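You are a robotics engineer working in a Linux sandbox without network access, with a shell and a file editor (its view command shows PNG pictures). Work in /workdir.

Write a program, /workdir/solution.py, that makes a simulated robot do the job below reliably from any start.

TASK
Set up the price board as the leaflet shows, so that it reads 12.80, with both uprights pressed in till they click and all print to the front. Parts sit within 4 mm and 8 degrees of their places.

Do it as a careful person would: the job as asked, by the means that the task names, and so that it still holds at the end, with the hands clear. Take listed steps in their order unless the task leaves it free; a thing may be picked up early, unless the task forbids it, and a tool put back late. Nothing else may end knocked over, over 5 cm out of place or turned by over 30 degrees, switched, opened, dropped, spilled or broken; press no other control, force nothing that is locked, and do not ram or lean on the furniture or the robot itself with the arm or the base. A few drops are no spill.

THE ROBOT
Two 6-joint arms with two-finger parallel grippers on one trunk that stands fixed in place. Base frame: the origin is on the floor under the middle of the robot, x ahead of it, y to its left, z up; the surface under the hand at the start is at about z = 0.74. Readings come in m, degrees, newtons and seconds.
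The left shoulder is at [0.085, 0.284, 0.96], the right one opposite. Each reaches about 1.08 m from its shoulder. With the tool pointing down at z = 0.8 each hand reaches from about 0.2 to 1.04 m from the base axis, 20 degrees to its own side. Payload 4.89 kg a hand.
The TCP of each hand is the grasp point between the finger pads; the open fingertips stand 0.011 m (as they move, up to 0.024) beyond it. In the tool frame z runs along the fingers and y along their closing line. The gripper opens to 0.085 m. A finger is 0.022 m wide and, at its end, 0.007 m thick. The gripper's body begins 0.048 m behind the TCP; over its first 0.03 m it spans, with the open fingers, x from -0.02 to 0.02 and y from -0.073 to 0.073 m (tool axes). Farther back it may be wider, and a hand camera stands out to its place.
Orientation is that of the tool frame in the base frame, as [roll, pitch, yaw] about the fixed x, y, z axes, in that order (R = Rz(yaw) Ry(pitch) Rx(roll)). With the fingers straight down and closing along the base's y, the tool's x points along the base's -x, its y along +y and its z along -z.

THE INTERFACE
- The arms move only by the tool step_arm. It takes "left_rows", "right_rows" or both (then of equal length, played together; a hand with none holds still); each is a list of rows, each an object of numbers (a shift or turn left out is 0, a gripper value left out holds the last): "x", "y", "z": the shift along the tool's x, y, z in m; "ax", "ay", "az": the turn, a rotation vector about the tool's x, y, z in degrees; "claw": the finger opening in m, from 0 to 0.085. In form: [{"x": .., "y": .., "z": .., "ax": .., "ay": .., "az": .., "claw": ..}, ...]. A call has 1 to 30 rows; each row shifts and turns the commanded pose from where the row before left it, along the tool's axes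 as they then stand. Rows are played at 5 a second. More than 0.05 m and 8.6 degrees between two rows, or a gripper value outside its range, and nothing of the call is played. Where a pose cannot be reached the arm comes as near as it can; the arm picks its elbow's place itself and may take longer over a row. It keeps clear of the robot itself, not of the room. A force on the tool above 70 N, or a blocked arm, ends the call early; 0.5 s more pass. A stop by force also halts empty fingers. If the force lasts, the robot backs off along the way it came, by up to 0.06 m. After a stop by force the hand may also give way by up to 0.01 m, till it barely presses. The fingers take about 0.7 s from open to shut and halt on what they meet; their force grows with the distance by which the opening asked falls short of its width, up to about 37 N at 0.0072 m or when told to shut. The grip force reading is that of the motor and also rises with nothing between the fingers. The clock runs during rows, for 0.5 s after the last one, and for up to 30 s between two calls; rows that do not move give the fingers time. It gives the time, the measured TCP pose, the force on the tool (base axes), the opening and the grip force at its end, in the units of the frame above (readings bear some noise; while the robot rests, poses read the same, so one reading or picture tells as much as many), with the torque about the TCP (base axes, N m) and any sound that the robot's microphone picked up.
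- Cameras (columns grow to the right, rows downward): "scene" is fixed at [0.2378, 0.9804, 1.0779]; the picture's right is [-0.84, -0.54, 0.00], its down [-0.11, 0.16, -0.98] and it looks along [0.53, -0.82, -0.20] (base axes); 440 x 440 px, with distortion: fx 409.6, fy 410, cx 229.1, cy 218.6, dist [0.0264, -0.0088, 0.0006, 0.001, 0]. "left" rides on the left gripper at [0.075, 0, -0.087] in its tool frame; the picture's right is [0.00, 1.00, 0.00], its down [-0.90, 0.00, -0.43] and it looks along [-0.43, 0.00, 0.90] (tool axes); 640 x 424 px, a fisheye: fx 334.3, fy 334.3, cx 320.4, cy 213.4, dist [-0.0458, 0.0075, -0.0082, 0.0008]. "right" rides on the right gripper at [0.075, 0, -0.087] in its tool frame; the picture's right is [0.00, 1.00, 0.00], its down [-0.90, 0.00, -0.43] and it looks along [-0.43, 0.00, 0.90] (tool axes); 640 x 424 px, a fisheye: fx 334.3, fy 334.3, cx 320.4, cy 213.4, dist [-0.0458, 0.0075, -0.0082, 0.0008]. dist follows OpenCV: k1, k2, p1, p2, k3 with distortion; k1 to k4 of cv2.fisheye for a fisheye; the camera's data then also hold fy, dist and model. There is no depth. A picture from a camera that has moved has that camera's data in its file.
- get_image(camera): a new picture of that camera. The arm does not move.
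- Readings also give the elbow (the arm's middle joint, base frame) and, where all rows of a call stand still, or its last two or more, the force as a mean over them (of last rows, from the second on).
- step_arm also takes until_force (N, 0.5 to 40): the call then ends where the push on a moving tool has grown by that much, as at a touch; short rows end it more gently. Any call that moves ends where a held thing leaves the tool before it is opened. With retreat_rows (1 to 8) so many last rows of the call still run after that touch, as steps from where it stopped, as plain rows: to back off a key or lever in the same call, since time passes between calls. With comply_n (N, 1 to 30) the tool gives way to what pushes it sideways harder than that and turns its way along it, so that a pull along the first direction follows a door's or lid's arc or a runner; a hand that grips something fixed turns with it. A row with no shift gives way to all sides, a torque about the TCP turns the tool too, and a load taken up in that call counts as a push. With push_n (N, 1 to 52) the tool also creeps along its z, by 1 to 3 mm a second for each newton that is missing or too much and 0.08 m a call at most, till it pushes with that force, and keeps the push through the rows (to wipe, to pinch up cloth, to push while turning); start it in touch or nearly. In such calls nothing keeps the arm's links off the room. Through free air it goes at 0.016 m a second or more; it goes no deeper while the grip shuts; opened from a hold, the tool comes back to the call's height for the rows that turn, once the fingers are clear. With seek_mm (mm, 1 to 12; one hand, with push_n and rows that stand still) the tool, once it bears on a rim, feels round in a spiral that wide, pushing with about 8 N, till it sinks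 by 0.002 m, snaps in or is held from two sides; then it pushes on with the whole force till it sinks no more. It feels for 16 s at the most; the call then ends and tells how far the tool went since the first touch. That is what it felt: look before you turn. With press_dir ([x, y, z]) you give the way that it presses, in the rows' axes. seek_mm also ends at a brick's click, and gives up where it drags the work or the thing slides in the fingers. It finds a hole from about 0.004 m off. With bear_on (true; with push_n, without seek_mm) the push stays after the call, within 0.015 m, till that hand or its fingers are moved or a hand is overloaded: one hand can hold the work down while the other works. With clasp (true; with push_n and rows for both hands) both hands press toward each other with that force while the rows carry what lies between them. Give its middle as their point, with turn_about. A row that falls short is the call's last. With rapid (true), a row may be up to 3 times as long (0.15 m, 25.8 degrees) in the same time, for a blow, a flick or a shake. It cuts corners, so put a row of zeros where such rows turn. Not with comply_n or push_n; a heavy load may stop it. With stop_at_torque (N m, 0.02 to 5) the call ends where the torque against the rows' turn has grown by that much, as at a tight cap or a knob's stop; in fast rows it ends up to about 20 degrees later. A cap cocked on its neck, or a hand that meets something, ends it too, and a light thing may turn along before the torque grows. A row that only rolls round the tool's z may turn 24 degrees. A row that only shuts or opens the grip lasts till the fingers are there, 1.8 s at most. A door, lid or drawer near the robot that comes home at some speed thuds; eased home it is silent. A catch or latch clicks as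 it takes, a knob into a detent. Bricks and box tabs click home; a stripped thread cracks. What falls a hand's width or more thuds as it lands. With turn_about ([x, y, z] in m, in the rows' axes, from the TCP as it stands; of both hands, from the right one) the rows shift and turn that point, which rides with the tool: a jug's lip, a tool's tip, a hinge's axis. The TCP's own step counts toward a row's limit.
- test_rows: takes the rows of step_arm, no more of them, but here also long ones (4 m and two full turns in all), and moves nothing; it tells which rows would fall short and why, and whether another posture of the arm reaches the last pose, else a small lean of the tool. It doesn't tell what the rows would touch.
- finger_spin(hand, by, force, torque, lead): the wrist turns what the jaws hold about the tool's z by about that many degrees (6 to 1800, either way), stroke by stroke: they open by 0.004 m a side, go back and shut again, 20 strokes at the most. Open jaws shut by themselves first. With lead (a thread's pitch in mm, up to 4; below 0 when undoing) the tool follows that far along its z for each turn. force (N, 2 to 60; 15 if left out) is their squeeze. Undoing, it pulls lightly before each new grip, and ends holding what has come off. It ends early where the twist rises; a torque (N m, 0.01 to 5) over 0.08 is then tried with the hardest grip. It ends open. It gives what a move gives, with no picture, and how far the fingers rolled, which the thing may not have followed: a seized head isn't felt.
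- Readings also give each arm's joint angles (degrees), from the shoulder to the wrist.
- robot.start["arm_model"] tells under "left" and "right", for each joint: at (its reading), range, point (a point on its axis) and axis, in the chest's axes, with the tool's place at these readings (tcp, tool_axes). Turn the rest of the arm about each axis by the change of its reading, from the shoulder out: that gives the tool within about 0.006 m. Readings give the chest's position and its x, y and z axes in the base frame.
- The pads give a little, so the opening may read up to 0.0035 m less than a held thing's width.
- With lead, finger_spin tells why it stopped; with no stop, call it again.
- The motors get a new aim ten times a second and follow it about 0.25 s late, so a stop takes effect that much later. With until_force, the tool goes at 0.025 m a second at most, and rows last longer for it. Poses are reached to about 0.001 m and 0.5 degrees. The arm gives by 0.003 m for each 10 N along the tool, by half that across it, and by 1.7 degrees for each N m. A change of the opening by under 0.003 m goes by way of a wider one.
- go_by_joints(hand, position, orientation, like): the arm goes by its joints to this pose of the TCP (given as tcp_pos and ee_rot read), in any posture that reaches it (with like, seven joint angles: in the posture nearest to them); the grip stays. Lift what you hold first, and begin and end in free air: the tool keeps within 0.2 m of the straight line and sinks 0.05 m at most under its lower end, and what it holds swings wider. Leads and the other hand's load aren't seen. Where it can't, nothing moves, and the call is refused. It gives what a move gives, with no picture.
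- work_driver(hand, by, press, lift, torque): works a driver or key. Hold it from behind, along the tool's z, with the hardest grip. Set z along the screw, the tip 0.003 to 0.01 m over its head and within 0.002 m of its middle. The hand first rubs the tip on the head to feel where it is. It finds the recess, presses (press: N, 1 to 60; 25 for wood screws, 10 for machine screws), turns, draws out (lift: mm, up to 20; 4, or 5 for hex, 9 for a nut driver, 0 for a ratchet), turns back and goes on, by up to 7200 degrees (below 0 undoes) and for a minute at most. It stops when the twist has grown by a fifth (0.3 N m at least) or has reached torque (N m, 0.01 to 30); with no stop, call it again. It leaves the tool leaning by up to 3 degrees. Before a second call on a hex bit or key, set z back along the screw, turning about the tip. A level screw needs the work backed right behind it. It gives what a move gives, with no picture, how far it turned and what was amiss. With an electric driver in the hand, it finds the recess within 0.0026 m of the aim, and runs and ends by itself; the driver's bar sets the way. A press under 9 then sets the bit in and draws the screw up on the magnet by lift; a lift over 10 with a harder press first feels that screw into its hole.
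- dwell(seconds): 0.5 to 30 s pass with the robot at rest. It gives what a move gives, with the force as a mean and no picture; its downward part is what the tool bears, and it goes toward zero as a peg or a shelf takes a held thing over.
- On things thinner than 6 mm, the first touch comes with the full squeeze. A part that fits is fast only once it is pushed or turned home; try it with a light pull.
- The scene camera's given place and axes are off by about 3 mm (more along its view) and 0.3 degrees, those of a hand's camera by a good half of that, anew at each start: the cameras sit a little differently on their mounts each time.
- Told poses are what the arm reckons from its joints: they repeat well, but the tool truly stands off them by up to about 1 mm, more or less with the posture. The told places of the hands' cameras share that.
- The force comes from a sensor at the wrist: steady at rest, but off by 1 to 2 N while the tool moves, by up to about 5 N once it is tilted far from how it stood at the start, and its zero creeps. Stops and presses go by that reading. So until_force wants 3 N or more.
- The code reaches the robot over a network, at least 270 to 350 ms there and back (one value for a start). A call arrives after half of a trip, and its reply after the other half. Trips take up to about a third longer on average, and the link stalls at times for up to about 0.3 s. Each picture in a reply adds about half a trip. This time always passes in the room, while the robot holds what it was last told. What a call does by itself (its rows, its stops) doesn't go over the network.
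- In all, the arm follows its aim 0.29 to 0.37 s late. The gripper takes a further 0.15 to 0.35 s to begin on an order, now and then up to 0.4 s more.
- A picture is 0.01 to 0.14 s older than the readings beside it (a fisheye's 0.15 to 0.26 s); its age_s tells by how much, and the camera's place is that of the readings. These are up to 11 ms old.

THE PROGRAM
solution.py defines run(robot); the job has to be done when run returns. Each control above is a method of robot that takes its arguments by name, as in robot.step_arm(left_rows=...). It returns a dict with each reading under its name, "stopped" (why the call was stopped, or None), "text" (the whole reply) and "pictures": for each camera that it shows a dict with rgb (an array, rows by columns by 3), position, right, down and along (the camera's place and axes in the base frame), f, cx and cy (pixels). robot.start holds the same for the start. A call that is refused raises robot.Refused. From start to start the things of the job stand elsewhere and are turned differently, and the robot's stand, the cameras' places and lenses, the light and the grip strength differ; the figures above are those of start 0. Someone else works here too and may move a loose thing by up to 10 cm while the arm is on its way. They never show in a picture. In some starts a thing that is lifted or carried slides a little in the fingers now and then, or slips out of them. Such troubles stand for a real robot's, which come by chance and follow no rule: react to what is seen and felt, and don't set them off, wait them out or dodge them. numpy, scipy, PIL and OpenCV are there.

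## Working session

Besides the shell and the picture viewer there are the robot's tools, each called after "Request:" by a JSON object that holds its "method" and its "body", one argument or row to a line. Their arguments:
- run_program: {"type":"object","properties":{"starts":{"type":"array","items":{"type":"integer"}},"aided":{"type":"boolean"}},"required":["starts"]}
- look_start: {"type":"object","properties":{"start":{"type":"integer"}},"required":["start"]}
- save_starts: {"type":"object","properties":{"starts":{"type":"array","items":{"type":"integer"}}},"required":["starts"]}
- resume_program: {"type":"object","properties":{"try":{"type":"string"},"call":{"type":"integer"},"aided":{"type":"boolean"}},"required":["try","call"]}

Start 0 reads:
time: 0.0
left_tcp_pos: [0.6661, 0.3944, 1.0181]
left_ee_rot: [180.0, 0.1, 180.0]
left_contact_force: [0.0, 0.0, 0.0]
left_torque: [0.0, 0.0, 0.0]
left_width: 0.0851
left_grasp_force: 0.1
left_joint angles: [-10.4, 15.7, 0.0, 90.5, 106.2, 90.0, -10.4]
left_elbow: [0.174, 0.434, 1.3689]
right_tcp_pos: [0.5659, -0.1794, 1.0266]
right_ee_rot: [180.0, 0.1, 180.0]
right_contact_force: [0.0, 0.0, 0.0]
right_torque: [0.0, 0.0, 0.0]
right_width: 0.0851
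right_grasp_force: 0.1
right_joint angles: [11.6, 9.2, 0.0, 97.3, 106.5, 90.0, 11.6]
right_elbow: [0.125, -0.4, 1.38]
chest position: [0.0001, -0.0001, 0.9601]
chest axes: [[1.0, 0.0, 0.0], [0.0, 1.0, 0.0], [0.0, 0.0, 1.0]]
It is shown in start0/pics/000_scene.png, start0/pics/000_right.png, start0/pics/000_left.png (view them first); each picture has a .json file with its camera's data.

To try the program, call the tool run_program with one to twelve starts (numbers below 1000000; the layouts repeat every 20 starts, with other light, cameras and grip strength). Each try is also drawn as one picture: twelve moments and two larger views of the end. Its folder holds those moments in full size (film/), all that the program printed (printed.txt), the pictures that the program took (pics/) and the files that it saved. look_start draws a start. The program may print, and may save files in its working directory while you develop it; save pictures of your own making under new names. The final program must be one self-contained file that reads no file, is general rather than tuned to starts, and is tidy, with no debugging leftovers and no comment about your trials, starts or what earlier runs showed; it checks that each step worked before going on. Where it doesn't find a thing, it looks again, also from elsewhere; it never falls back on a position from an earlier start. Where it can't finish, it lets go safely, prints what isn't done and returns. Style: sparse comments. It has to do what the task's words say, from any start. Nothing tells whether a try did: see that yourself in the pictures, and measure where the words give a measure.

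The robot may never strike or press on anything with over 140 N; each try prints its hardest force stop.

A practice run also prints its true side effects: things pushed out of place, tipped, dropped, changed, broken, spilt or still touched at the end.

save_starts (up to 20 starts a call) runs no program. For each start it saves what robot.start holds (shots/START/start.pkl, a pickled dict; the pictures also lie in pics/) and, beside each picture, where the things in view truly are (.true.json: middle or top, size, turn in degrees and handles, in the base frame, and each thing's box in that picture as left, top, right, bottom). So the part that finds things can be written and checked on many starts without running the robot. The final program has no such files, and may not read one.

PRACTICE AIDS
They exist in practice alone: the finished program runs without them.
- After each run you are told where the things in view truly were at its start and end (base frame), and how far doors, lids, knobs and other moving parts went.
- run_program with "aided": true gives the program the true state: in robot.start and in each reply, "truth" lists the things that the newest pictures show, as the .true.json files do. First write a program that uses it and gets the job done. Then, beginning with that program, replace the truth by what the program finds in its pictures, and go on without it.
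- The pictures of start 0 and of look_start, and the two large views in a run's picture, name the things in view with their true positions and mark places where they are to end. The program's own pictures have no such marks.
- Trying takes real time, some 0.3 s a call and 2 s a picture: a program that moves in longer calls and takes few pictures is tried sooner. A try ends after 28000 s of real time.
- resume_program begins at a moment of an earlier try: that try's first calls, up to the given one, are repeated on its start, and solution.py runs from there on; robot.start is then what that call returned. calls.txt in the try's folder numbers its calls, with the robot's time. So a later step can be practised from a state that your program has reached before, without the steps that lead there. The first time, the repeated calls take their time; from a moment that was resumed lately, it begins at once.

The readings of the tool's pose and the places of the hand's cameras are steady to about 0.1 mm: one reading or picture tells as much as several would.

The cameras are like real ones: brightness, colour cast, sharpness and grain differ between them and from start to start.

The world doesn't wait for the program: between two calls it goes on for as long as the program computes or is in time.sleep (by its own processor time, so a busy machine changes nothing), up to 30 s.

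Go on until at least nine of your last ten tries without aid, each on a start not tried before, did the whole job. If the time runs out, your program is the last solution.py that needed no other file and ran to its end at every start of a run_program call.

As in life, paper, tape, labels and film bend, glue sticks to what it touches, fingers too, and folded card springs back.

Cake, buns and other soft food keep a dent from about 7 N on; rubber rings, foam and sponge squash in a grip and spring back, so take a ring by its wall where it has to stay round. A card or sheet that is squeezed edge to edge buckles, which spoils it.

```bash
cd /workdir; ls -laR . | head -50; cat start0/pics/*.json; nproc; free -g; python3 -c "import cv2, numpy, scipy; print(cv2.__version__, numpy.__version__, scipy.__version__)"
```

```text
.:
total 16
drwxr-xr-x  4 agent agent 4096 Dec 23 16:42 .
drwxr-xr-x 22 root  root  4096 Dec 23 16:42 ..
drwxr-xr-x  2 agent agent 4096 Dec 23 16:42 pics
drwxr-xr-x  3 agent agent 4096 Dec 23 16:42 start0

./pics:
total 8
drwxr-xr-x 2 agent agent 4096 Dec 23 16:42 .
drwxr-xr-x 4 agent agent 4096 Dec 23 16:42 ..

./start0:
total 12
drwxr-xr-x 3 agent agent 4096 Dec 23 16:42 .
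drwxr-xr-x 4 agent agent 4096 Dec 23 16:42 ..
drwxr-xr-x 2 agent agent 4096 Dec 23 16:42 pics

./start0/pics:
total 1108
drwxr-xr-x 2 agent agent   4096 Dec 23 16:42 .
drwxr-xr-x 3 agent agent   4096 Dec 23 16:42 ..
-rw-r--r-- 1 agent agent    272 Jan  1  1970 000_left.json
-rw-r--r-- 1 agent agent 415260 Jan  1  1970 000_left.png
-rw-r--r-- 1 agent agent    274 Jan  1  1970 000_right.json
-rw-r--r-- 1 agent agent 374509 Jan  1  1970 000_right.png
-rw-r--r-- 1 agent agent    275 Jan  1  1970 000_scene.json
-rw-r--r-- 1 agent agent 316259 Jan  1  1970 000_scene.png
{"position": [0.5907, 0.3948, 1.1062], "right": [-0.0004, 1.0, 0.0001], "down": [0.9022, 0.0004, 0.4314], "along": [0.4314, 0.0003, -0.9022], "f": 334.3, "cx": 320.4, "cy": 213.4, "fy": 334.3, "dist": [-0.0458, 0.0075, -0.0082, 0.0008], "model": "fisheye", "age_s": 0.226}{"position": [0.4903, -0.1796, 1.1142], "right": [-0.0002, 1.0, 0.0014], "down": [0.9023, -0.0005, 0.4311], "along": [0.4311, 0.0013, -0.9023], "f": 334.3, "cx": 320.4, "cy": 213.4, "fy": 334.3, "dist": [-0.0458, 0.0075, -0.0082, 0.0008], "model": "fisheye", "age_s": 0.222}{"position": [0.2378, 0.9804, 1.0779], "right": [-0.8407, -0.5415, 0.0], "down": [-0.1057, 0.164, -0.9808], "along": [0.5311, -0.8245, -0.1951], "f": 409.6, "cx": 229.1, "cy": 218.6, "fy": 410.0, "dist": [0.0264, -0.0088, 0.0006, 0.001, 0], "model": "radial", "age_s": 0.097}2
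               total        used        free      shared  buff/cache   available
Mem:               3           0           3           0           0           3
Swap:              0           0           0
4.12.0 2.3.5 1.16.1
```

View /workdir/start0/pics/000_scene.png

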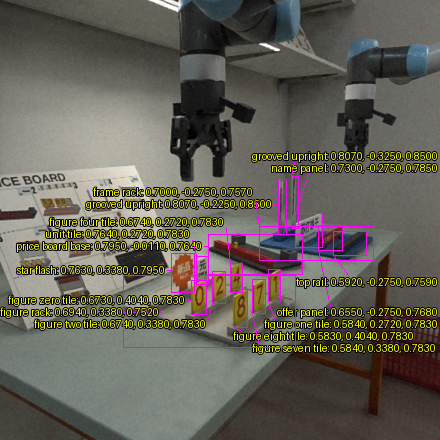

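View /workdir/start0/pics/000_right.png

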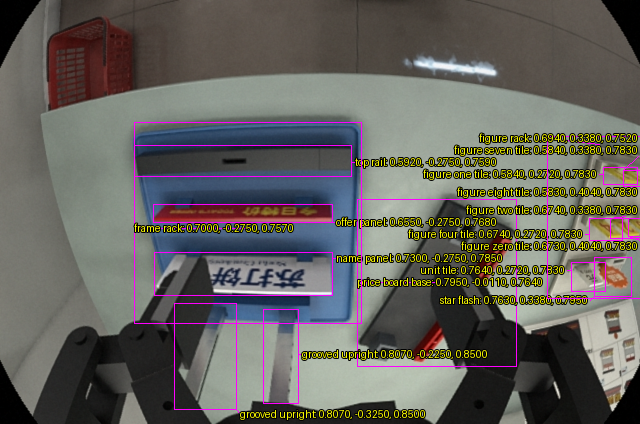

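View /workdir/start0/pics/000_left.png

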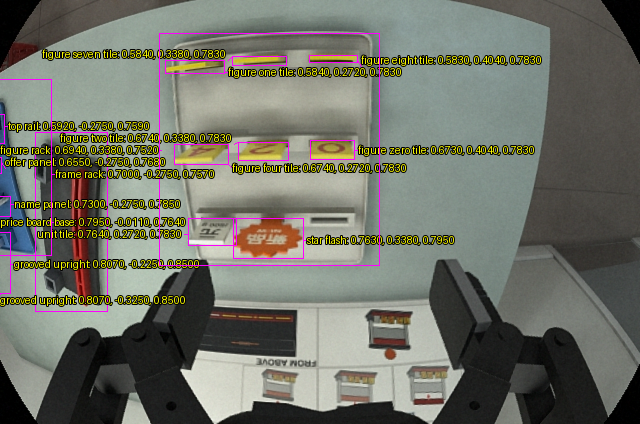

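Request:
{"method": "save_starts", "body": {
  "starts": [0,1,2,3,4,5,6,7,8,9,10,11,12,13,14,15,16,17,18,19]
}}

```text
shots/0: start.pkl, pics/000_scene.true.json, pics/000_right.true.json, pics/000_left.true.json
shots/1: start.pkl, pics/000_scene.true.json, pics/000_right.true.json, pics/000_left.true.json
shots/2: start.pkl, pics/000_scene.true.json, pics/000_right.true.json, pics/000_left.true.json
shots/3: start.pkl, pics/000_scene.true.json, pics/000_right.true.json, pics/000_left.true.json
shots/4: start.pkl, pics/000_scene.true.json, pics/000_right.true.json, pics/000_left.true.json
shots/5: start.pkl, pics/000_scene.true.json, pics/000_right.true.json, pics/000_left.true.json
shots/6: start.pkl, pics/000_scene.true.json, pics/000_right.true.json, pics/000_left.true.json
shots/7: start.pkl, pics/000_scene.true.json, pics/000_right.true.json, pics/000_left.true.json
shots/8: start.pkl, pics/000_scene.true.json, pics/000_right.true.json, pics/000_left.true.json
shots/9: start.pkl, pics/000_scene.true.json, pics/000_right.true.json, pics/000_left.true.json
shots/10: start.pkl, pics/000_scene.true.json, pics/000_right.true.json, pics/000_left.true.json
shots/11: start.pkl, pics/000_scene.true.json, pics/000_right.true.json, pics/000_left.true.json
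shots/12: start.pkl, pics/000_scene.true.json, pics/000_right.true.json, pics/000_left.true.json
shots/13: start.pkl, pics/000_scene.true.json, pics/000_right.true.json, pics/000_left.true.json
shots/14: start.pkl, pics/000_scene.true.json, pics/000_right.true.json, pics/000_left.true.json
shots/15: start.pkl, pics/000_scene.true.json, pics/000_right.true.json, pics/000_left.true.json
shots/16: start.pkl, pics/000_scene.true.json, pics/000_right.true.json, pics/000_left.true.json
shots/17: start.pkl, pics/000_scene.true.json, pics/000_right.true.json, pics/000_left.true.json
shots/18: start.pkl, pics/000_scene.true.json, pics/000_right.true.json, pics/000_left.true.json
shots/19: start.pkl, pics/000_scene.true.json, pics/000_right.true.json, pics/000_left.true.json
```

```bash
cd /workdir; ls -R shots/0; cat shots/0/pics/000_scene.true.json; echo; python3 -c "
import pickle
s=pickle.load(open('shots/0/start.pkl','rb'))
for k,v in s.items():
    if k=='pictures':
        for c,p in v.items(): print(c,{a:(b if a!='rgb' else b.shape) for a,b in p.items()})
    else: print(k,v)
"
```

```text
shots/0:
pics
start.pkl

shots/0/pics:
000_left.json
000_left.png
000_left.true.json
000_right.json
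000_right.png
000_right.true.json
000_scene.json
000_scene.png
000_scene.true.json
{"time_s": 0.0, "things": [{"name": "price board base", "centre": [0.795, -0.011, 0.764], "size": [0.27, 0.13, 0.048], "yaw": 158.0, "tilt": 0, "foot_top_z": [0.74, 0.788], "box": [208, 234, 302, 274]}, {"name": "figure one tile", "centre": [0.584, 0.272, 0.783], "size": [0.04, 0.004, 0.066], "yaw": -90.0, "tilt": 0, "foot_top_z": [0.75, 0.816], "box": [268, 269, 280, 301]}, {"name": "figure two tile", "centre": [0.674, 0.338, 0.783], "size": [0.04, 0.004, 0.066], "yaw": -90.0, "tilt": 0, "foot_top_z": [0.75, 0.816], "box": [212, 271, 225, 303]}, {"name": "figure eight tile", "centre": [0.583, 0.404, 0.783], "size": [0.04, 0.004, 0.066], "yaw": -90.0, "tilt": 0, "foot_top_z": [0.75, 0.816], "box": [233, 289, 247, 327]}, {"name": "figure zero tile", "centre": [0.673, 0.404, 0.783], "size": [0.04, 0.004, 0.066], "yaw": -90.0, "tilt": 0, "foot_top_z": [0.75, 0.816], "box": [191, 280, 206, 314]}, {"name": "unit tile", "centre": [0.764, 0.272, 0.783], "size": [0.04, 0.004, 0.066], "yaw": -90.0, "tilt": 0, "foot_top_z": [0.75, 0.816], "box": [196, 256, 208, 284]}, {"name": "name panel", "centre": [0.73, -0.275, 0.785], "size": [0.214, 0.004, 0.074], "yaw": -90.0, "tilt": 0, "foot_top_z": [0.748, 0.822], "box": [295, 213, 322, 247]}, {"name": "offer panel", "centre": [0.655, -0.275, 0.768], "size": [0.214, 0.004, 0.04], "yaw": -90.0, "tilt": 0, "foot_top_z": [0.748, 0.788], "box": [318, 225, 342, 250]}, {"name": "top rail", "centre": [0.592, -0.275, 0.759], "size": [0.256, 0.024, 0.022], "yaw": -90.0, "tilt": 0, "foot_top_z": [0.748, 0.77], "box": [333, 231, 366, 255]}, {"name": "star flash", "centre": [0.763, 0.338, 0.795], "size": [0.07, 0.003, 0.09], "yaw": -90.0, "tilt": 1, "foot_top_z": [0.75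, 0.84], "box": [171, 253, 194, 292]}, {"name": "grooved upright", "centre": [0.807, -0.225, 0.85], "size": [0.02, 0.014, 0.2], "yaw": -90.0, "tilt": 0, "foot_top_z": [0.75, 0.95], "box": [278, 179, 286, 234]}, {"name": "grooved upright", "centre": [0.807, -0.325, 0.85], "size": [0.02, 0.014, 0.2], "yaw": -90.0, "tilt": 0, "foot_top_z": [0.75, 0.95], "box": [291, 176, 298, 228]}, {"name": "figure seven tile", "centre": [0.584, 0.338, 0.783], "size": [0.04, 0.004, 0.066], "yaw": -90.0, "tilt": 0, "foot_top_z": [0.75, 0.816], "box": [252, 279, 265, 313]}, {"name": "figure four tile", "centre": [0.674, 0.272, 0.783], "size": [0.04, 0.004, 0.066], "yaw": -90.0, "tilt": 0, "foot_top_z": [0.75, 0.816], "box": [230, 263, 242, 292]}, {"name": "figure rack", "centre": [0.694, 0.338, 0.752], "size": [0.22, 0.28, 0.024], "yaw": -90.0, "tilt": 0, "foot_top_z": [0.74, 0.764], "box": [123, 275, 295, 347]}, {"name": "frame rack", "centre": [0.7, -0.275, 0.757], "size": [0.28, 0.29, 0.034], "yaw": -90.0, "tilt": 0, "foot_top_z": [0.74, 0.774], "box": [259, 226, 373, 260]}]}
stopped None
text time: 0.0
left_tcp_pos: [0.6661, 0.3944, 1.0181]
left_ee_rot: [180.0, 0.1, 180.0]
left_contact_force: [0.0, 0.0, 0.0]
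left_torque: [0.0, 0.0, 0.0]
left_width: 0.0851
left_grasp_force: 0.1
left_joint angles: [-10.4, 15.7, 0.0, 90.5, 106.2, 90.0, -10.4]
left_elbow: [0.174, 0.434, 1.3689]
right_tcp_pos: [0.5659, -0.1794, 1.0266]
right_ee_rot: [180.0, 0.1, 180.0]
right_contact_force: [0.0, 0.0, 0.0]
right_torque: [0.0, 0.0, 0.0]
right_width: 0.0851
right_grasp_force: 0.1
right_joint angles: [11.6, 9.2, 0.0, 97.3, 106.5, 90.0, 11.6]
right_elbow: [0.125, -0.4, 1.38]
chest position: [0.0001, -0.0001, 0.9601]
chest axes: [[1.0, 0.0, 0.0], [0.0, 1.0, 0.0], [0.0, 0.0, 1.0]]
time 0.0
left_tcp_pos [0.6661, 0.3944, 1.0181]
left_ee_rot [180.0, 0.1, 180.0]
left_contact_force [0.0, 0.0, 0.0]
left_torque [0.0, 0.0, 0.0]
left_width 0.0851
left_grasp_force 0.1
left_joint angles [-10.4, 15.7, 0.0, 90.5, 106.2, 90.0, -10.4]
left_elbow [0.174, 0.434, 1.3689]
right_tcp_pos [0.5659, -0.1794, 1.0266]
right_ee_rot [180.0, 0.1, 180.0]
right_contact_force [0.0, 0.0, 0.0]
right_torque [0.0, 0.0, 0.0]
right_width 0.0851
right_grasp_force 0.1
right_joint angles [11.6, 9.2, 0.0, 97.3, 106.5, 90.0, 11.6]
right_elbow [0.125, -0.4, 1.38]
chest position [0.0001, -0.0001, 0.9601]
chest axes [[1.0, 0.0, 0.0], [0.0, 1.0, 0.0], [0.0, 0.0, 1.0]]
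scene {'position': array([0.2378, 0.9804, 1.0779]), 'right': array([-0.8407, -0.5415,  0.    ]), 'down': array([-0.1057,  0.164 , -0.9808]), 'along': array([ 0.5311, -0.8245, -0.1951]), 'f': 409.6, 'cx': 229.1, 'cy': 218.6, 'fy': 410.0, 'dist': array([ 0.0264, -0.0088,  0.0006,  0.001 ,  0.    ]), 'model': 'radial', 'age_s': 0.097, 'rgb': (440, 440, 3)}
right {'position': array([ 0.4903, -0.1796,  1.1142]), 'right': array([-2.0e-04,  1.0e+00,  1.4e-03]), 'down': array([ 9.023e-01, -5.000e-04,  4.311e-01]), 'along': array([ 0.4311,  0.0013, -0.9023]), 'f': 334.3, 'cx': 320.4, 'cy': 213.4, 'fy': 334.3, 'dist': array([-0.0458,  0.0075, -0.0082,  0.0008]), 'model': 'fisheye', 'age_s': 0.222, 'rgb': (424, 640, 3)}
left {'position': array([0.5907, 0.3948, 1.1062]), 'right': array([-4.e-04,  1.e+00,  1.e-04]), 'down': array([9.022e-01, 4.000e-04, 4.314e-01]), 'along': array([ 4.314e-01,  3.000e-04, -9.022e-01]), 'f': 334.3, 'cx': 320.4, 'cy': 213.4, 'fy': 334.3, 'dist': array([-0.0458,  0.0075, -0.0082,  0.0008]), 'model': 'fisheye', 'age_s': 0.226, 'rgb': (424, 640, 3)}
arm_model {'left': {'at': [-10.35, 15.7, 0.0, 90.46, 106.22, 89.96, -10.35], 'range': [[-170.0, 170.0], [-95.0, 112.0], [0.0, 0.0], [2.0, 164.0], [-66.0, 273.0], [-170.0, 170.0], [-175.0, 175.0]], 'point': [[0.06, 0.42, 0.0], [0.0848, 0.2842, 0.0], [0.0848, 0.2842, 0.0], [0.1744, 0.4338, 0.4092], [0.5448, 0.5014, 0.3001], [0.5676, 0.3765, 0.3001], [0.6661, 0.3944, 0.2002]], 'axis': [[0.0, 0.0, -1.0], [-0.1797, 0.9837, 0.0], [0.0, 0.0, 0.0], [-0.1797, 0.9837, 0.0], [0.1797, -0.9837, 0.0], [0.9837, 0.1797, 0.0011], [-0.0012, 0.0004, 1.0]], 'slides': [False, False, False, False, False, False, False], 'tcp': [0.6662, 0.3944, 0.0581], 'tool_axes': [[-1.0, 0.0, -0.0012], [0.0, 1.0, -0.0004], [0.0012, -0.0004, -1.0]]},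 'right': {'at': [11.59, 9.16, 0.0, 97.31, 106.53, 89.97, 11.61], 'range': [[-170.0, 170.0], [-95.0, 112.0], [0.0, 0.0], [2.0, 164.0], [-66.0, 273.0], [-170.0, 170.0], [-175.0, 175.0]], 'point': [[0.06, -0.42, 0.0], [0.0323, -0.2848, 0.0], [0.0323, -0.2848, 0.0], [0.1249, -0.3996, 0.4196], [0.4931, -0.324, 0.3085], [0.4676, -0.1996, 0.3085], [0.5657, -0.1795, 0.2086]], 'axis': [[0.0, 0.0, 1.0], [-0.2009, 0.9796, 0.0], [0.0, 0.0, 0.0], [-0.2009, 0.9796, 0.0], [0.2009, -0.9796, 0.0], [-0.9796, -0.2009, -0.0011], [0.001, 0.0007, -1.0]], 'slides': [False, False, False, False, False, False, False], 'tcp': [0.5658, -0.1794, 0.0666], 'tool_axes': [[-1.0, 0.0004, -0.001], [0.0004, 1.0, 0.0007], [0.001, 0.0007, -1.0]]}}
```

```bash
cd /workdir; mkdir -p v; python3 -c "
import cv2,numpy as np
for c in ['scene','left','right']:
    im=cv2.imread('shots/0/pics/000_%s.png'%c)
    cv2.imwrite('v/%s.png'%c,cv2.resize(im,None,fx=2.5 if c=='scene' else 2,fy=2.5 if c=='scene' else 2,interpolation=cv2.INTER_CUBIC))
"
python3 - <<'E'
import json,glob
for s in range(20):
    th={}
    for c in ['scene','left','right']:
        for t in json.load(open(f'/workdir/shots/{s}/pics/000_{c}.true.json'))['things']:
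            th[(t['name'],tuple(t['centre']))]=t
    print('start',s)
    for k,t in sorted(th.items()):
        print('   ',t['name'],t['centre'],t['yaw'],t['tilt'], t['size'] if s<2 else '')
    if s>3: break
E
```

```text
start 0
    figure eight tile [0.583, 0.404, 0.783] -90.0 0 [0.04, 0.004, 0.066]
    figure four tile [0.674, 0.272, 0.783] -90.0 0 [0.04, 0.004, 0.066]
    figure one tile [0.584, 0.272, 0.783] -90.0 0 [0.04, 0.004, 0.066]
    figure rack [0.694, 0.338, 0.752] -90.0 0 [0.22, 0.28, 0.024]
    figure seven tile [0.584, 0.338, 0.783] -90.0 0 [0.04, 0.004, 0.066]
    figure two tile [0.674, 0.338, 0.783] -90.0 0 [0.04, 0.004, 0.066]
    figure zero tile [0.673, 0.404, 0.783] -90.0 0 [0.04, 0.004, 0.066]
    frame rack [0.7, -0.275, 0.757] -90.0 0 [0.28, 0.29, 0.034]
    grooved upright [0.807, -0.325, 0.85] -90.0 0 [0.02, 0.014, 0.2]
    grooved upright [0.807, -0.225, 0.85] -90.0 0 [0.02, 0.014, 0.2]
    name panel [0.73, -0.275, 0.785] -90.0 0 [0.214, 0.004, 0.074]
    offer panel [0.655, -0.275, 0.768] -90.0 0 [0.214, 0.004, 0.04]
    price board base [0.795, -0.011, 0.764] 158.0 0 [0.27, 0.13, 0.048]
    star flash [0.763, 0.338, 0.795] -90.0 1 [0.07, 0.003, 0.09]
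    top rail [0.592, -0.275, 0.759] -90.0 0 [0.256, 0.024, 0.022]
    unit tile [0.764, 0.272, 0.783] -90.0 0 [0.04, 0.004, 0.066]
start 1
    figure eight tile [0.654, 0.369, 0.783] -98.0 0 [0.04, 0.004, 0.066]
    figure four tile [0.725, 0.226, 0.783] -98.0 0 [0.04, 0.004, 0.066]
    figure one tile [0.636, 0.238, 0.783] -98.0 0 [0.04, 0.004, 0.066]
    figure rack [0.754, 0.289, 0.752] -98.0 0 [0.22, 0.28, 0.024]
    figure seven tile [0.645, 0.303, 0.783] -98.0 0 [0.04, 0.004, 0.066]
    figure two tile [0.734, 0.291, 0.783] -98.0 0 [0.04, 0.004, 0.066]
    figure zero tile [0.743, 0.357, 0.783] -98.0 0 [0.04, 0.004, 0.066]
    frame rack [0.789, -0.33, 0.757] -83.0 0 [0.28, 0.29, 0.034]
    grooved upright [0.889, -0.268, 0.85] -83.0 0 [0.02, 0.014, 0.2]
    grooved upright [0.901, -0.367, 0.85] -83.0 0 [0.02, 0.014, 0.2]
    name panel [0.819, -0.327, 0.785] -83.0 0 [0.214, 0.004, 0.074]
    offer panel [0.744, -0.336, 0.768] -83.0 0 [0.214, 0.004, 0.04]
    price board base [0.765, -0.013, 0.764] -28.0 0 [0.27, 0.13, 0.048]
    star flash [0.823, 0.279, 0.795] -98.0 1 [0.07, 0.003, 0.09]
    top rail [0.682, -0.343, 0.759] -83.0 0 [0.256, 0.024, 0.022]
    unit tile [0.814, 0.214, 0.783] -98.0 0 [0.04, 0.004, 0.066]
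start 2
    figure eight tile [0.679, 0.414, 0.783] -87.0 0 
    figure four tile [0.777, 0.287, 0.783] -87.0 0 
    figure one tile [0.687, 0.282, 0.783] -87.0 0 
    figure rack [0.793, 0.354, 0.752] -87.0 0 
    figure seven tile [0.683, 0.348, 0.783] -87.0 0 
    figure two tile [0.773, 0.353, 0.783] -87.0 0 
    figure zero tile [0.769, 0.419, 0.783] -87.0 0 
    frame rack [0.808, -0.272, 0.757] -88.0 0 
    grooved upright [0.914, -0.219, 0.85] -88.0 0 
    grooved upright [0.916, -0.319, 0.85] -88.0 0 
    name panel [0.838, -0.271, 0.785] -88.0 0 
    offer panel [0.763, -0.273, 0.768] -88.0 0 
    price board base [0.855, -0.025, 0.764] 173.0 0 
    star flash [0.862, 0.358, 0.795] -87.0 1 
    top rail [0.634, -0.266, 0.751] 86.0 0 
    unit tile [0.866, 0.292, 0.783] -87.0 0 
start 3
    figure eight tile [0.677, 0.386, 0.783] -85.0 0 
    figure four tile [0.778, 0.262, 0.783] -85.0 0 
    figure one tile [0.688, 0.255, 0.783] -85.0 0 
    figure rack [0.792, 0.33, 0.752] -85.0 0 
    figure seven tile [0.683, 0.32, 0.783] -85.0 0 
    figure two tile [0.772, 0.328, 0.783] -85.0 0 
    figure zero tile [0.767, 0.394, 0.783] -85.0 0 
    grooved upright [0.92, -0.225, 0.85] -82.0 0 
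    grooved upright [0.934, -0.324, 0.85] -82.0 0 
    name panel [0.851, -0.285, 0.785] -82.0 0 
    offer panel [0.777, -0.295, 0.768] -82.0 0 
    price board base [0.837, 0.035, 0.764] -140.0 0 
    star flash [0.861, 0.335, 0.795] -85.0 1 
    top rail [0.714, -0.304, 0.759] -82.0 0 
    unit tile [0.867, 0.27, 0.783] -85.0 0 
start 4
    figure eight tile [0.561, 0.405, 0.783] -90.0 0 
    figure four tile [0.651, 0.273, 0.783] -90.0 0 
    figure one tile [0.561, 0.273, 0.783] -90.0 0 
    figure rack [0.671, 0.339, 0.752] -90.0 0 
    figure seven tile [0.561, 0.339, 0.783] -90.0 0 
    figure two tile [0.651, 0.339, 0.783] -90.0 0 
    figure zero tile [0.651, 0.405, 0.783] -90.0 0 
    frame rack [0.718, -0.255, 0.757] -101.0 0 
    grooved upright [0.814, -0.324, 0.85] -101.0 0 
    grooved upright [0.833, -0.226, 0.85] -101.0 0 
    name panel [0.748, -0.261, 0.785] -101.0 0 
    offer panel [0.674, -0.247, 0.768] -101.0 0 
    price board base [0.935, 0.018, 0.764] 169.0 0 
    star flash [0.74, 0.339, 0.795] -90.0 1 
    top rail [0.612, -0.235, 0.759] -101.0 0 
    unit tile [0.741, 0.273, 0.783] -90.0 0 
```

View /workdir/v/scene.png

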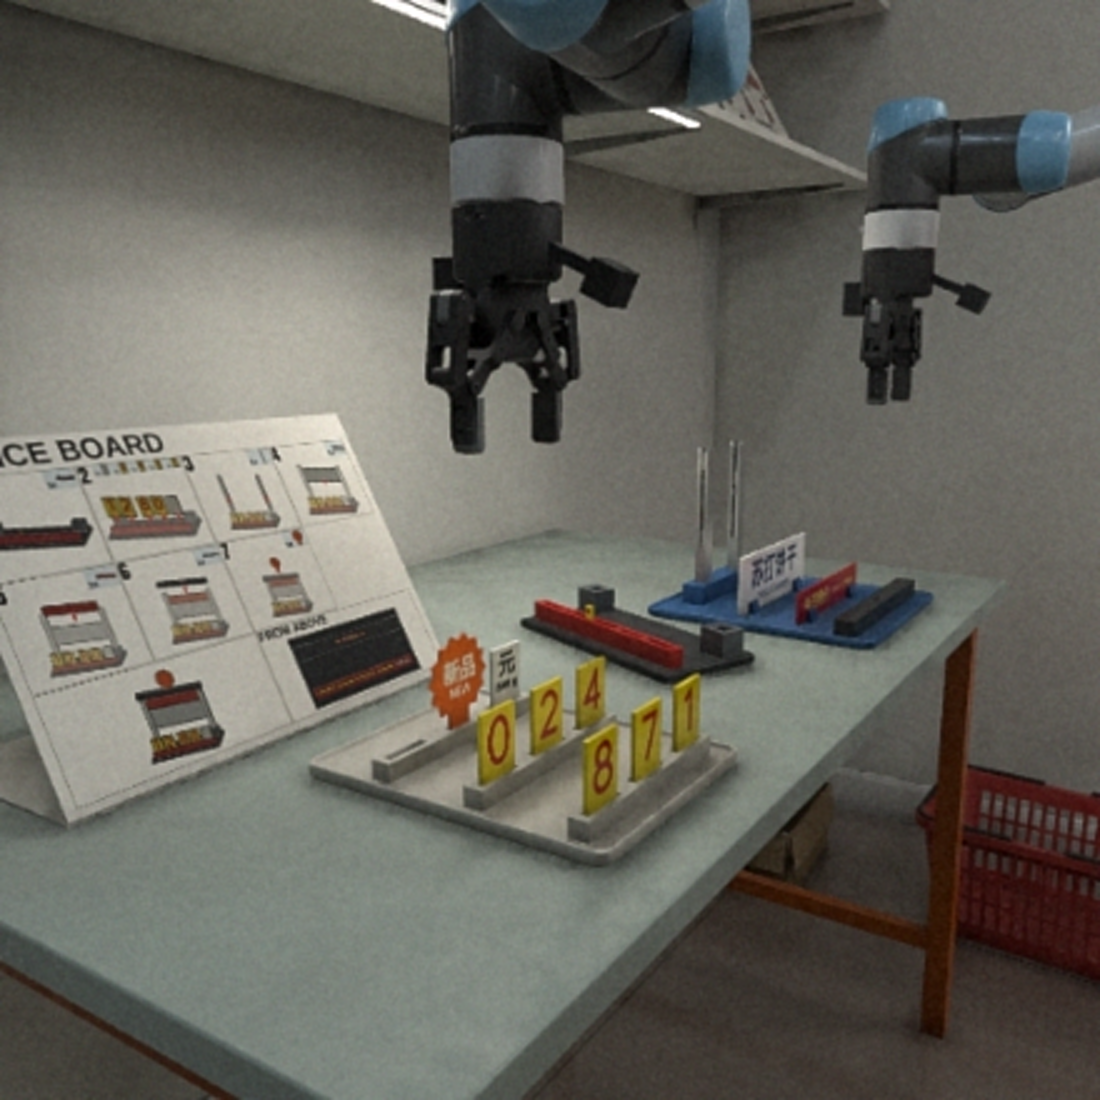

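View /workdir/v/left.png

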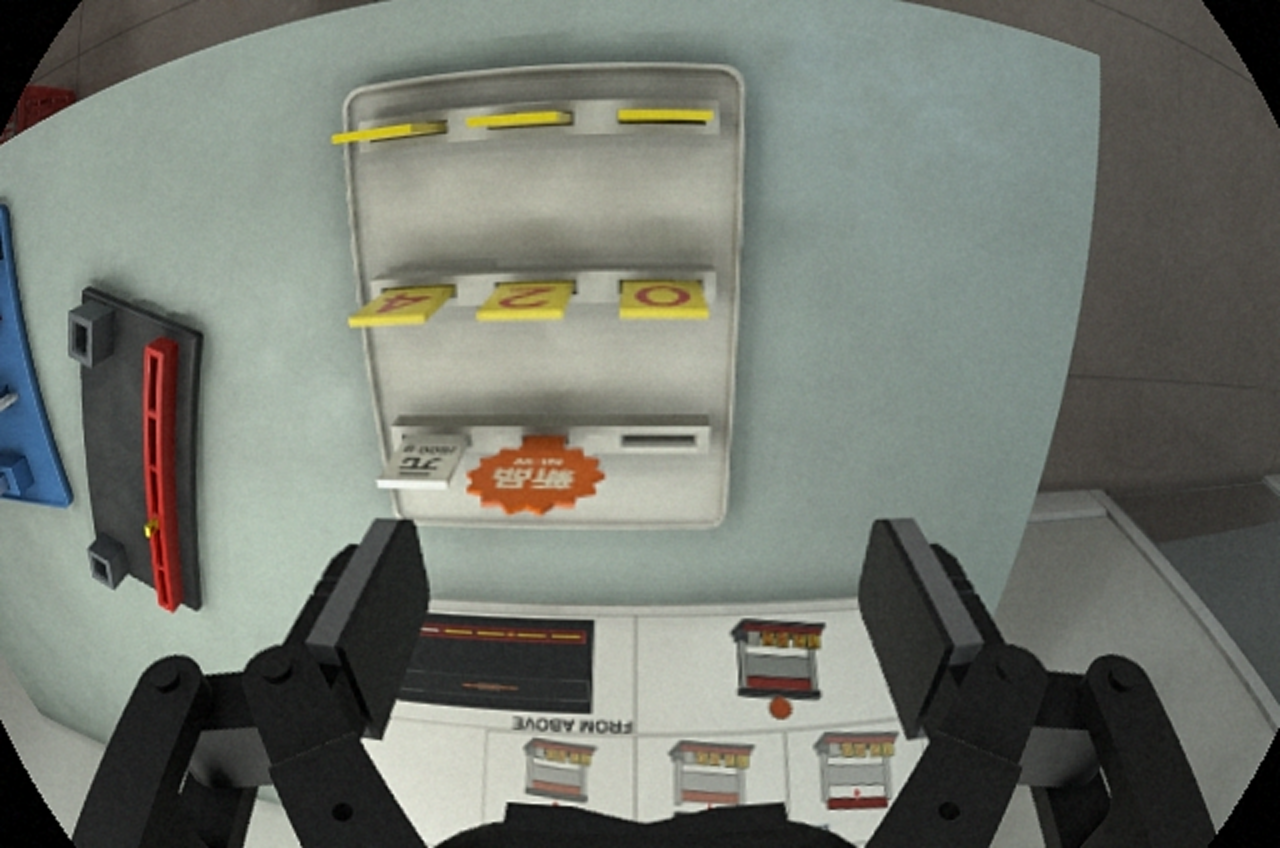

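View /workdir/v/right.png

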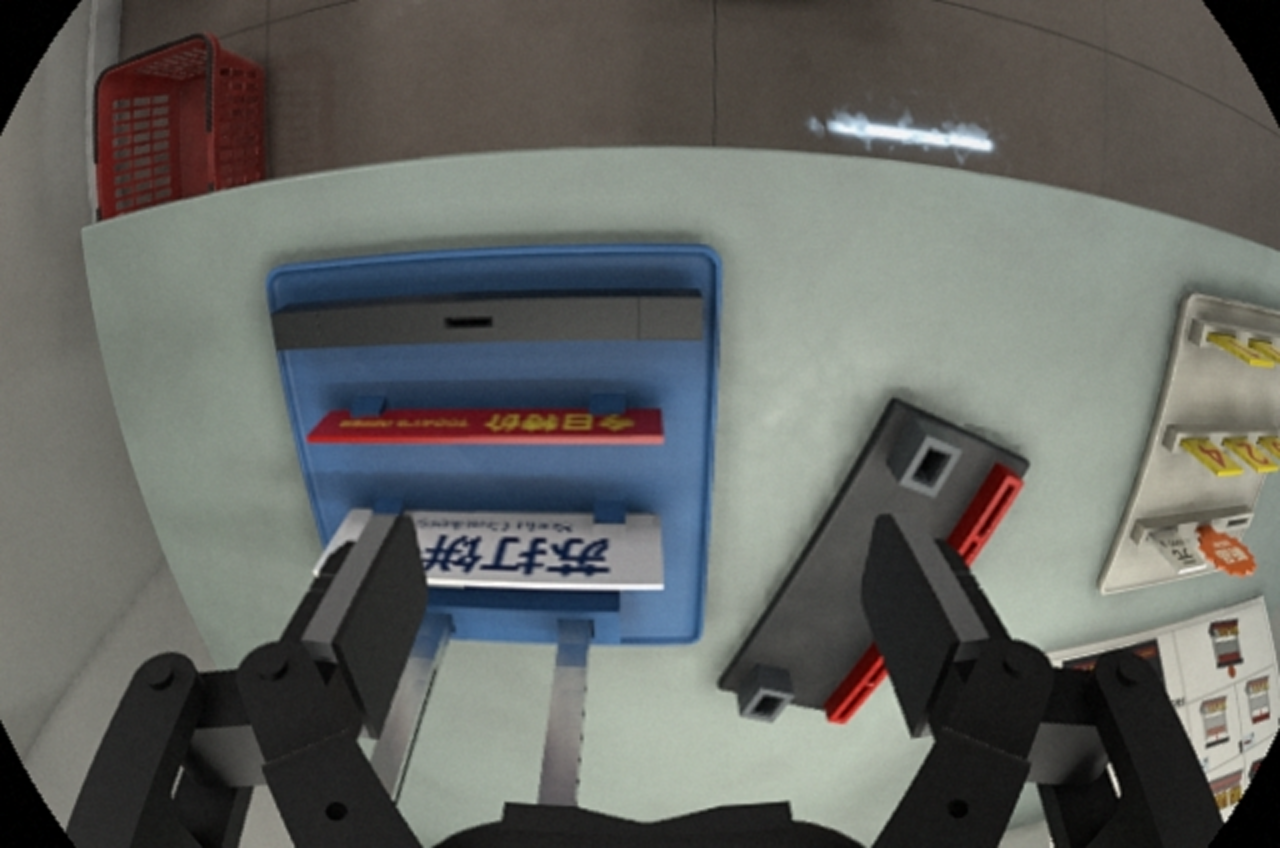

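```bash
cd /workdir; python3 - <<'E'
import json,glob,cv2,numpy as np
names=['price board base','figure rack','frame rack','top rail','name panel','offer panel','star flash','unit tile','figure one tile','figure two tile','figure eight tile','figure zero tile','figure seven tile','figure four tile']
for s in range(20):
    th={}
    for c in ['scene','left','right']:
        for t in json.load(open(f'/workdir/shots/{s}/pics/000_{c}.true.json'))['things']:
            th[(t['name'],tuple(t['centre']))]=t
    print('start',s,' | '.join('%s %s %.0f'%(k[0].replace('figure ','').replace(' tile','').replace('price board ',''),t['centre'],t['yaw']) for k,t in sorted(th.items()) if k[0] in names[:4] or k[0] not in names+['grooved upright']))
for c in ['scene','left','right']:
    ims=[cv2.imread(f'shots/{s}/pics/000_{c}.png') for s in range(20)]
    if c!='scene': ims=[cv2.resize(i,None,fx=.75,fy=.75,interpolation=cv2.INTER_AREA) for i in ims]; n=4
    else: n=5; ims=[cv2.resize(i,None,fx=.9,fy=.9,interpolation=cv2.INTER_AREA) for i in ims]
    cv2.imwrite(f'v/all_{c}.png',np.vstack([np.hstack(ims[i:i+n]) for i in range(0,20,n)]))
E
```

```text
start 0 rack [0.694, 0.338, 0.752] -90 | frame rack [0.7, -0.275, 0.757] -90 | base [0.795, -0.011, 0.764] 158 | top rail [0.592, -0.275, 0.759] -90
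start 1 rack [0.754, 0.289, 0.752] -98 | frame rack [0.789, -0.33, 0.757] -83 | base [0.765, -0.013, 0.764] -28 | top rail [0.682, -0.343, 0.759] -83
start 2 rack [0.793, 0.354, 0.752] -87 | frame rack [0.808, -0.272, 0.757] -88 | base [0.855, -0.025, 0.764] 173 | top rail [0.634, -0.266, 0.751] 86
start 3 rack [0.792, 0.33, 0.752] -85 | base [0.837, 0.035, 0.764] -140 | top rail [0.714, -0.304, 0.759] -82
start 4 rack [0.671, 0.339, 0.752] -90 | frame rack [0.718, -0.255, 0.757] -101 | base [0.935, 0.018, 0.764] 169 | top rail [0.612, -0.235, 0.759] -101
start 5 rack [0.641, 0.334, 0.752] -94 | frame rack [0.652, -0.275, 0.757] -92 | base [0.611, 0.126, 0.764] -177 | top rail [0.544, -0.271, 0.759] -92
start 6 rack [0.784, 0.29, 0.752] -80 | frame rack [0.8, -0.325, 0.757] -90 | base [0.99, -0.069, 0.764] -10 | top rail [0.658, 0.015, 0.751] -69
start 7 rack [0.759, 0.286, 0.752] -89 | frame rack [0.786, -0.328, 0.757] -88 | base [0.698, 0.023, 0.764] 8 | top rail [0.702, -0.133, 0.751] 10
start 8 rack [0.802, 0.387, 0.752] -98 | frame rack [0.8, -0.225, 0.757] -90 | base [0.802, 0.097, 0.764] -82 | top rail [0.692, -0.225, 0.759] -90
start 9 rack [0.714, 0.33, 0.752] -89 | frame rack [0.734, -0.269, 0.757] -89 | base [0.739, 0.023, 0.764] 150 | top rail [0.626, -0.271, 0.759] -89
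start 10 rack [0.734, 0.385, 0.752] -82 | frame rack [0.79, -0.231, 0.757] -84 | base [0.797, 0.086, 0.764] 4 | top rail [0.683, -0.242, 0.759] -84
start 11 rack [0.684, 0.286, 0.752] -92 | base [0.674, -0.015, 0.764] -40 | leaflet [1.025, 0.282, 0.873] -88 | top rail [0.528, -0.421, 0.751] -94
start 12 rack [0.644, 0.293, 0.752] -93 | frame rack [0.675, -0.337, 0.757] -86 | base [0.659, -0.029, 0.764] 151 | top rail [0.567, -0.344, 0.759] -86
start 13 rack [0.699, 0.191, 0.752] -86 | frame rack [0.724, -0.43, 0.757] -87 | base [0.856, -0.179, 0.764] -177 | top rail [0.534, -0.454, 0.751] 92
start 14 rack [0.647, 0.387, 0.752] -88 | frame rack [0.651, -0.222, 0.757] -90 | base [0.866, 0.043, 0.764] -169 | top rail [0.543, -0.221, 0.759] -90
start 15 rack [0.789, 0.252, 0.752] -89 | frame rack [0.797, -0.393, 0.757] -80 | base [1.002, -0.106, 0.764] 164 | top rail [0.69, -0.412, 0.759] -80
start 16 rack [0.68, 0.352, 0.752] -89 | frame rack [0.705, -0.273, 0.757] -91 | base [0.717, 0.022, 0.764] 2 | top rail [0.96, -0.241, 0.751] -69
start 17 rack [0.808, 0.353, 0.752] -86 | frame rack [0.8, -0.275, 0.757] -90 | base [0.79, 0.042, 0.764] 106 | top rail [1.059, -0.189, 0.751] -97
start 18 rack [0.703, 0.201, 0.752] -77 | frame rack [0.7, -0.425, 0.757] -90 | base [0.78, -0.108, 0.764] 105 | top rail [0.592, -0.425, 0.759] -90
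start 19 rack [0.738, 0.285, 0.752] -84 | frame rack [0.764, -0.33, 0.757] -89 | base [0.743, 0.063, 0.764] 2 | top rail [0.577, -0.276, 0.751] -93
```

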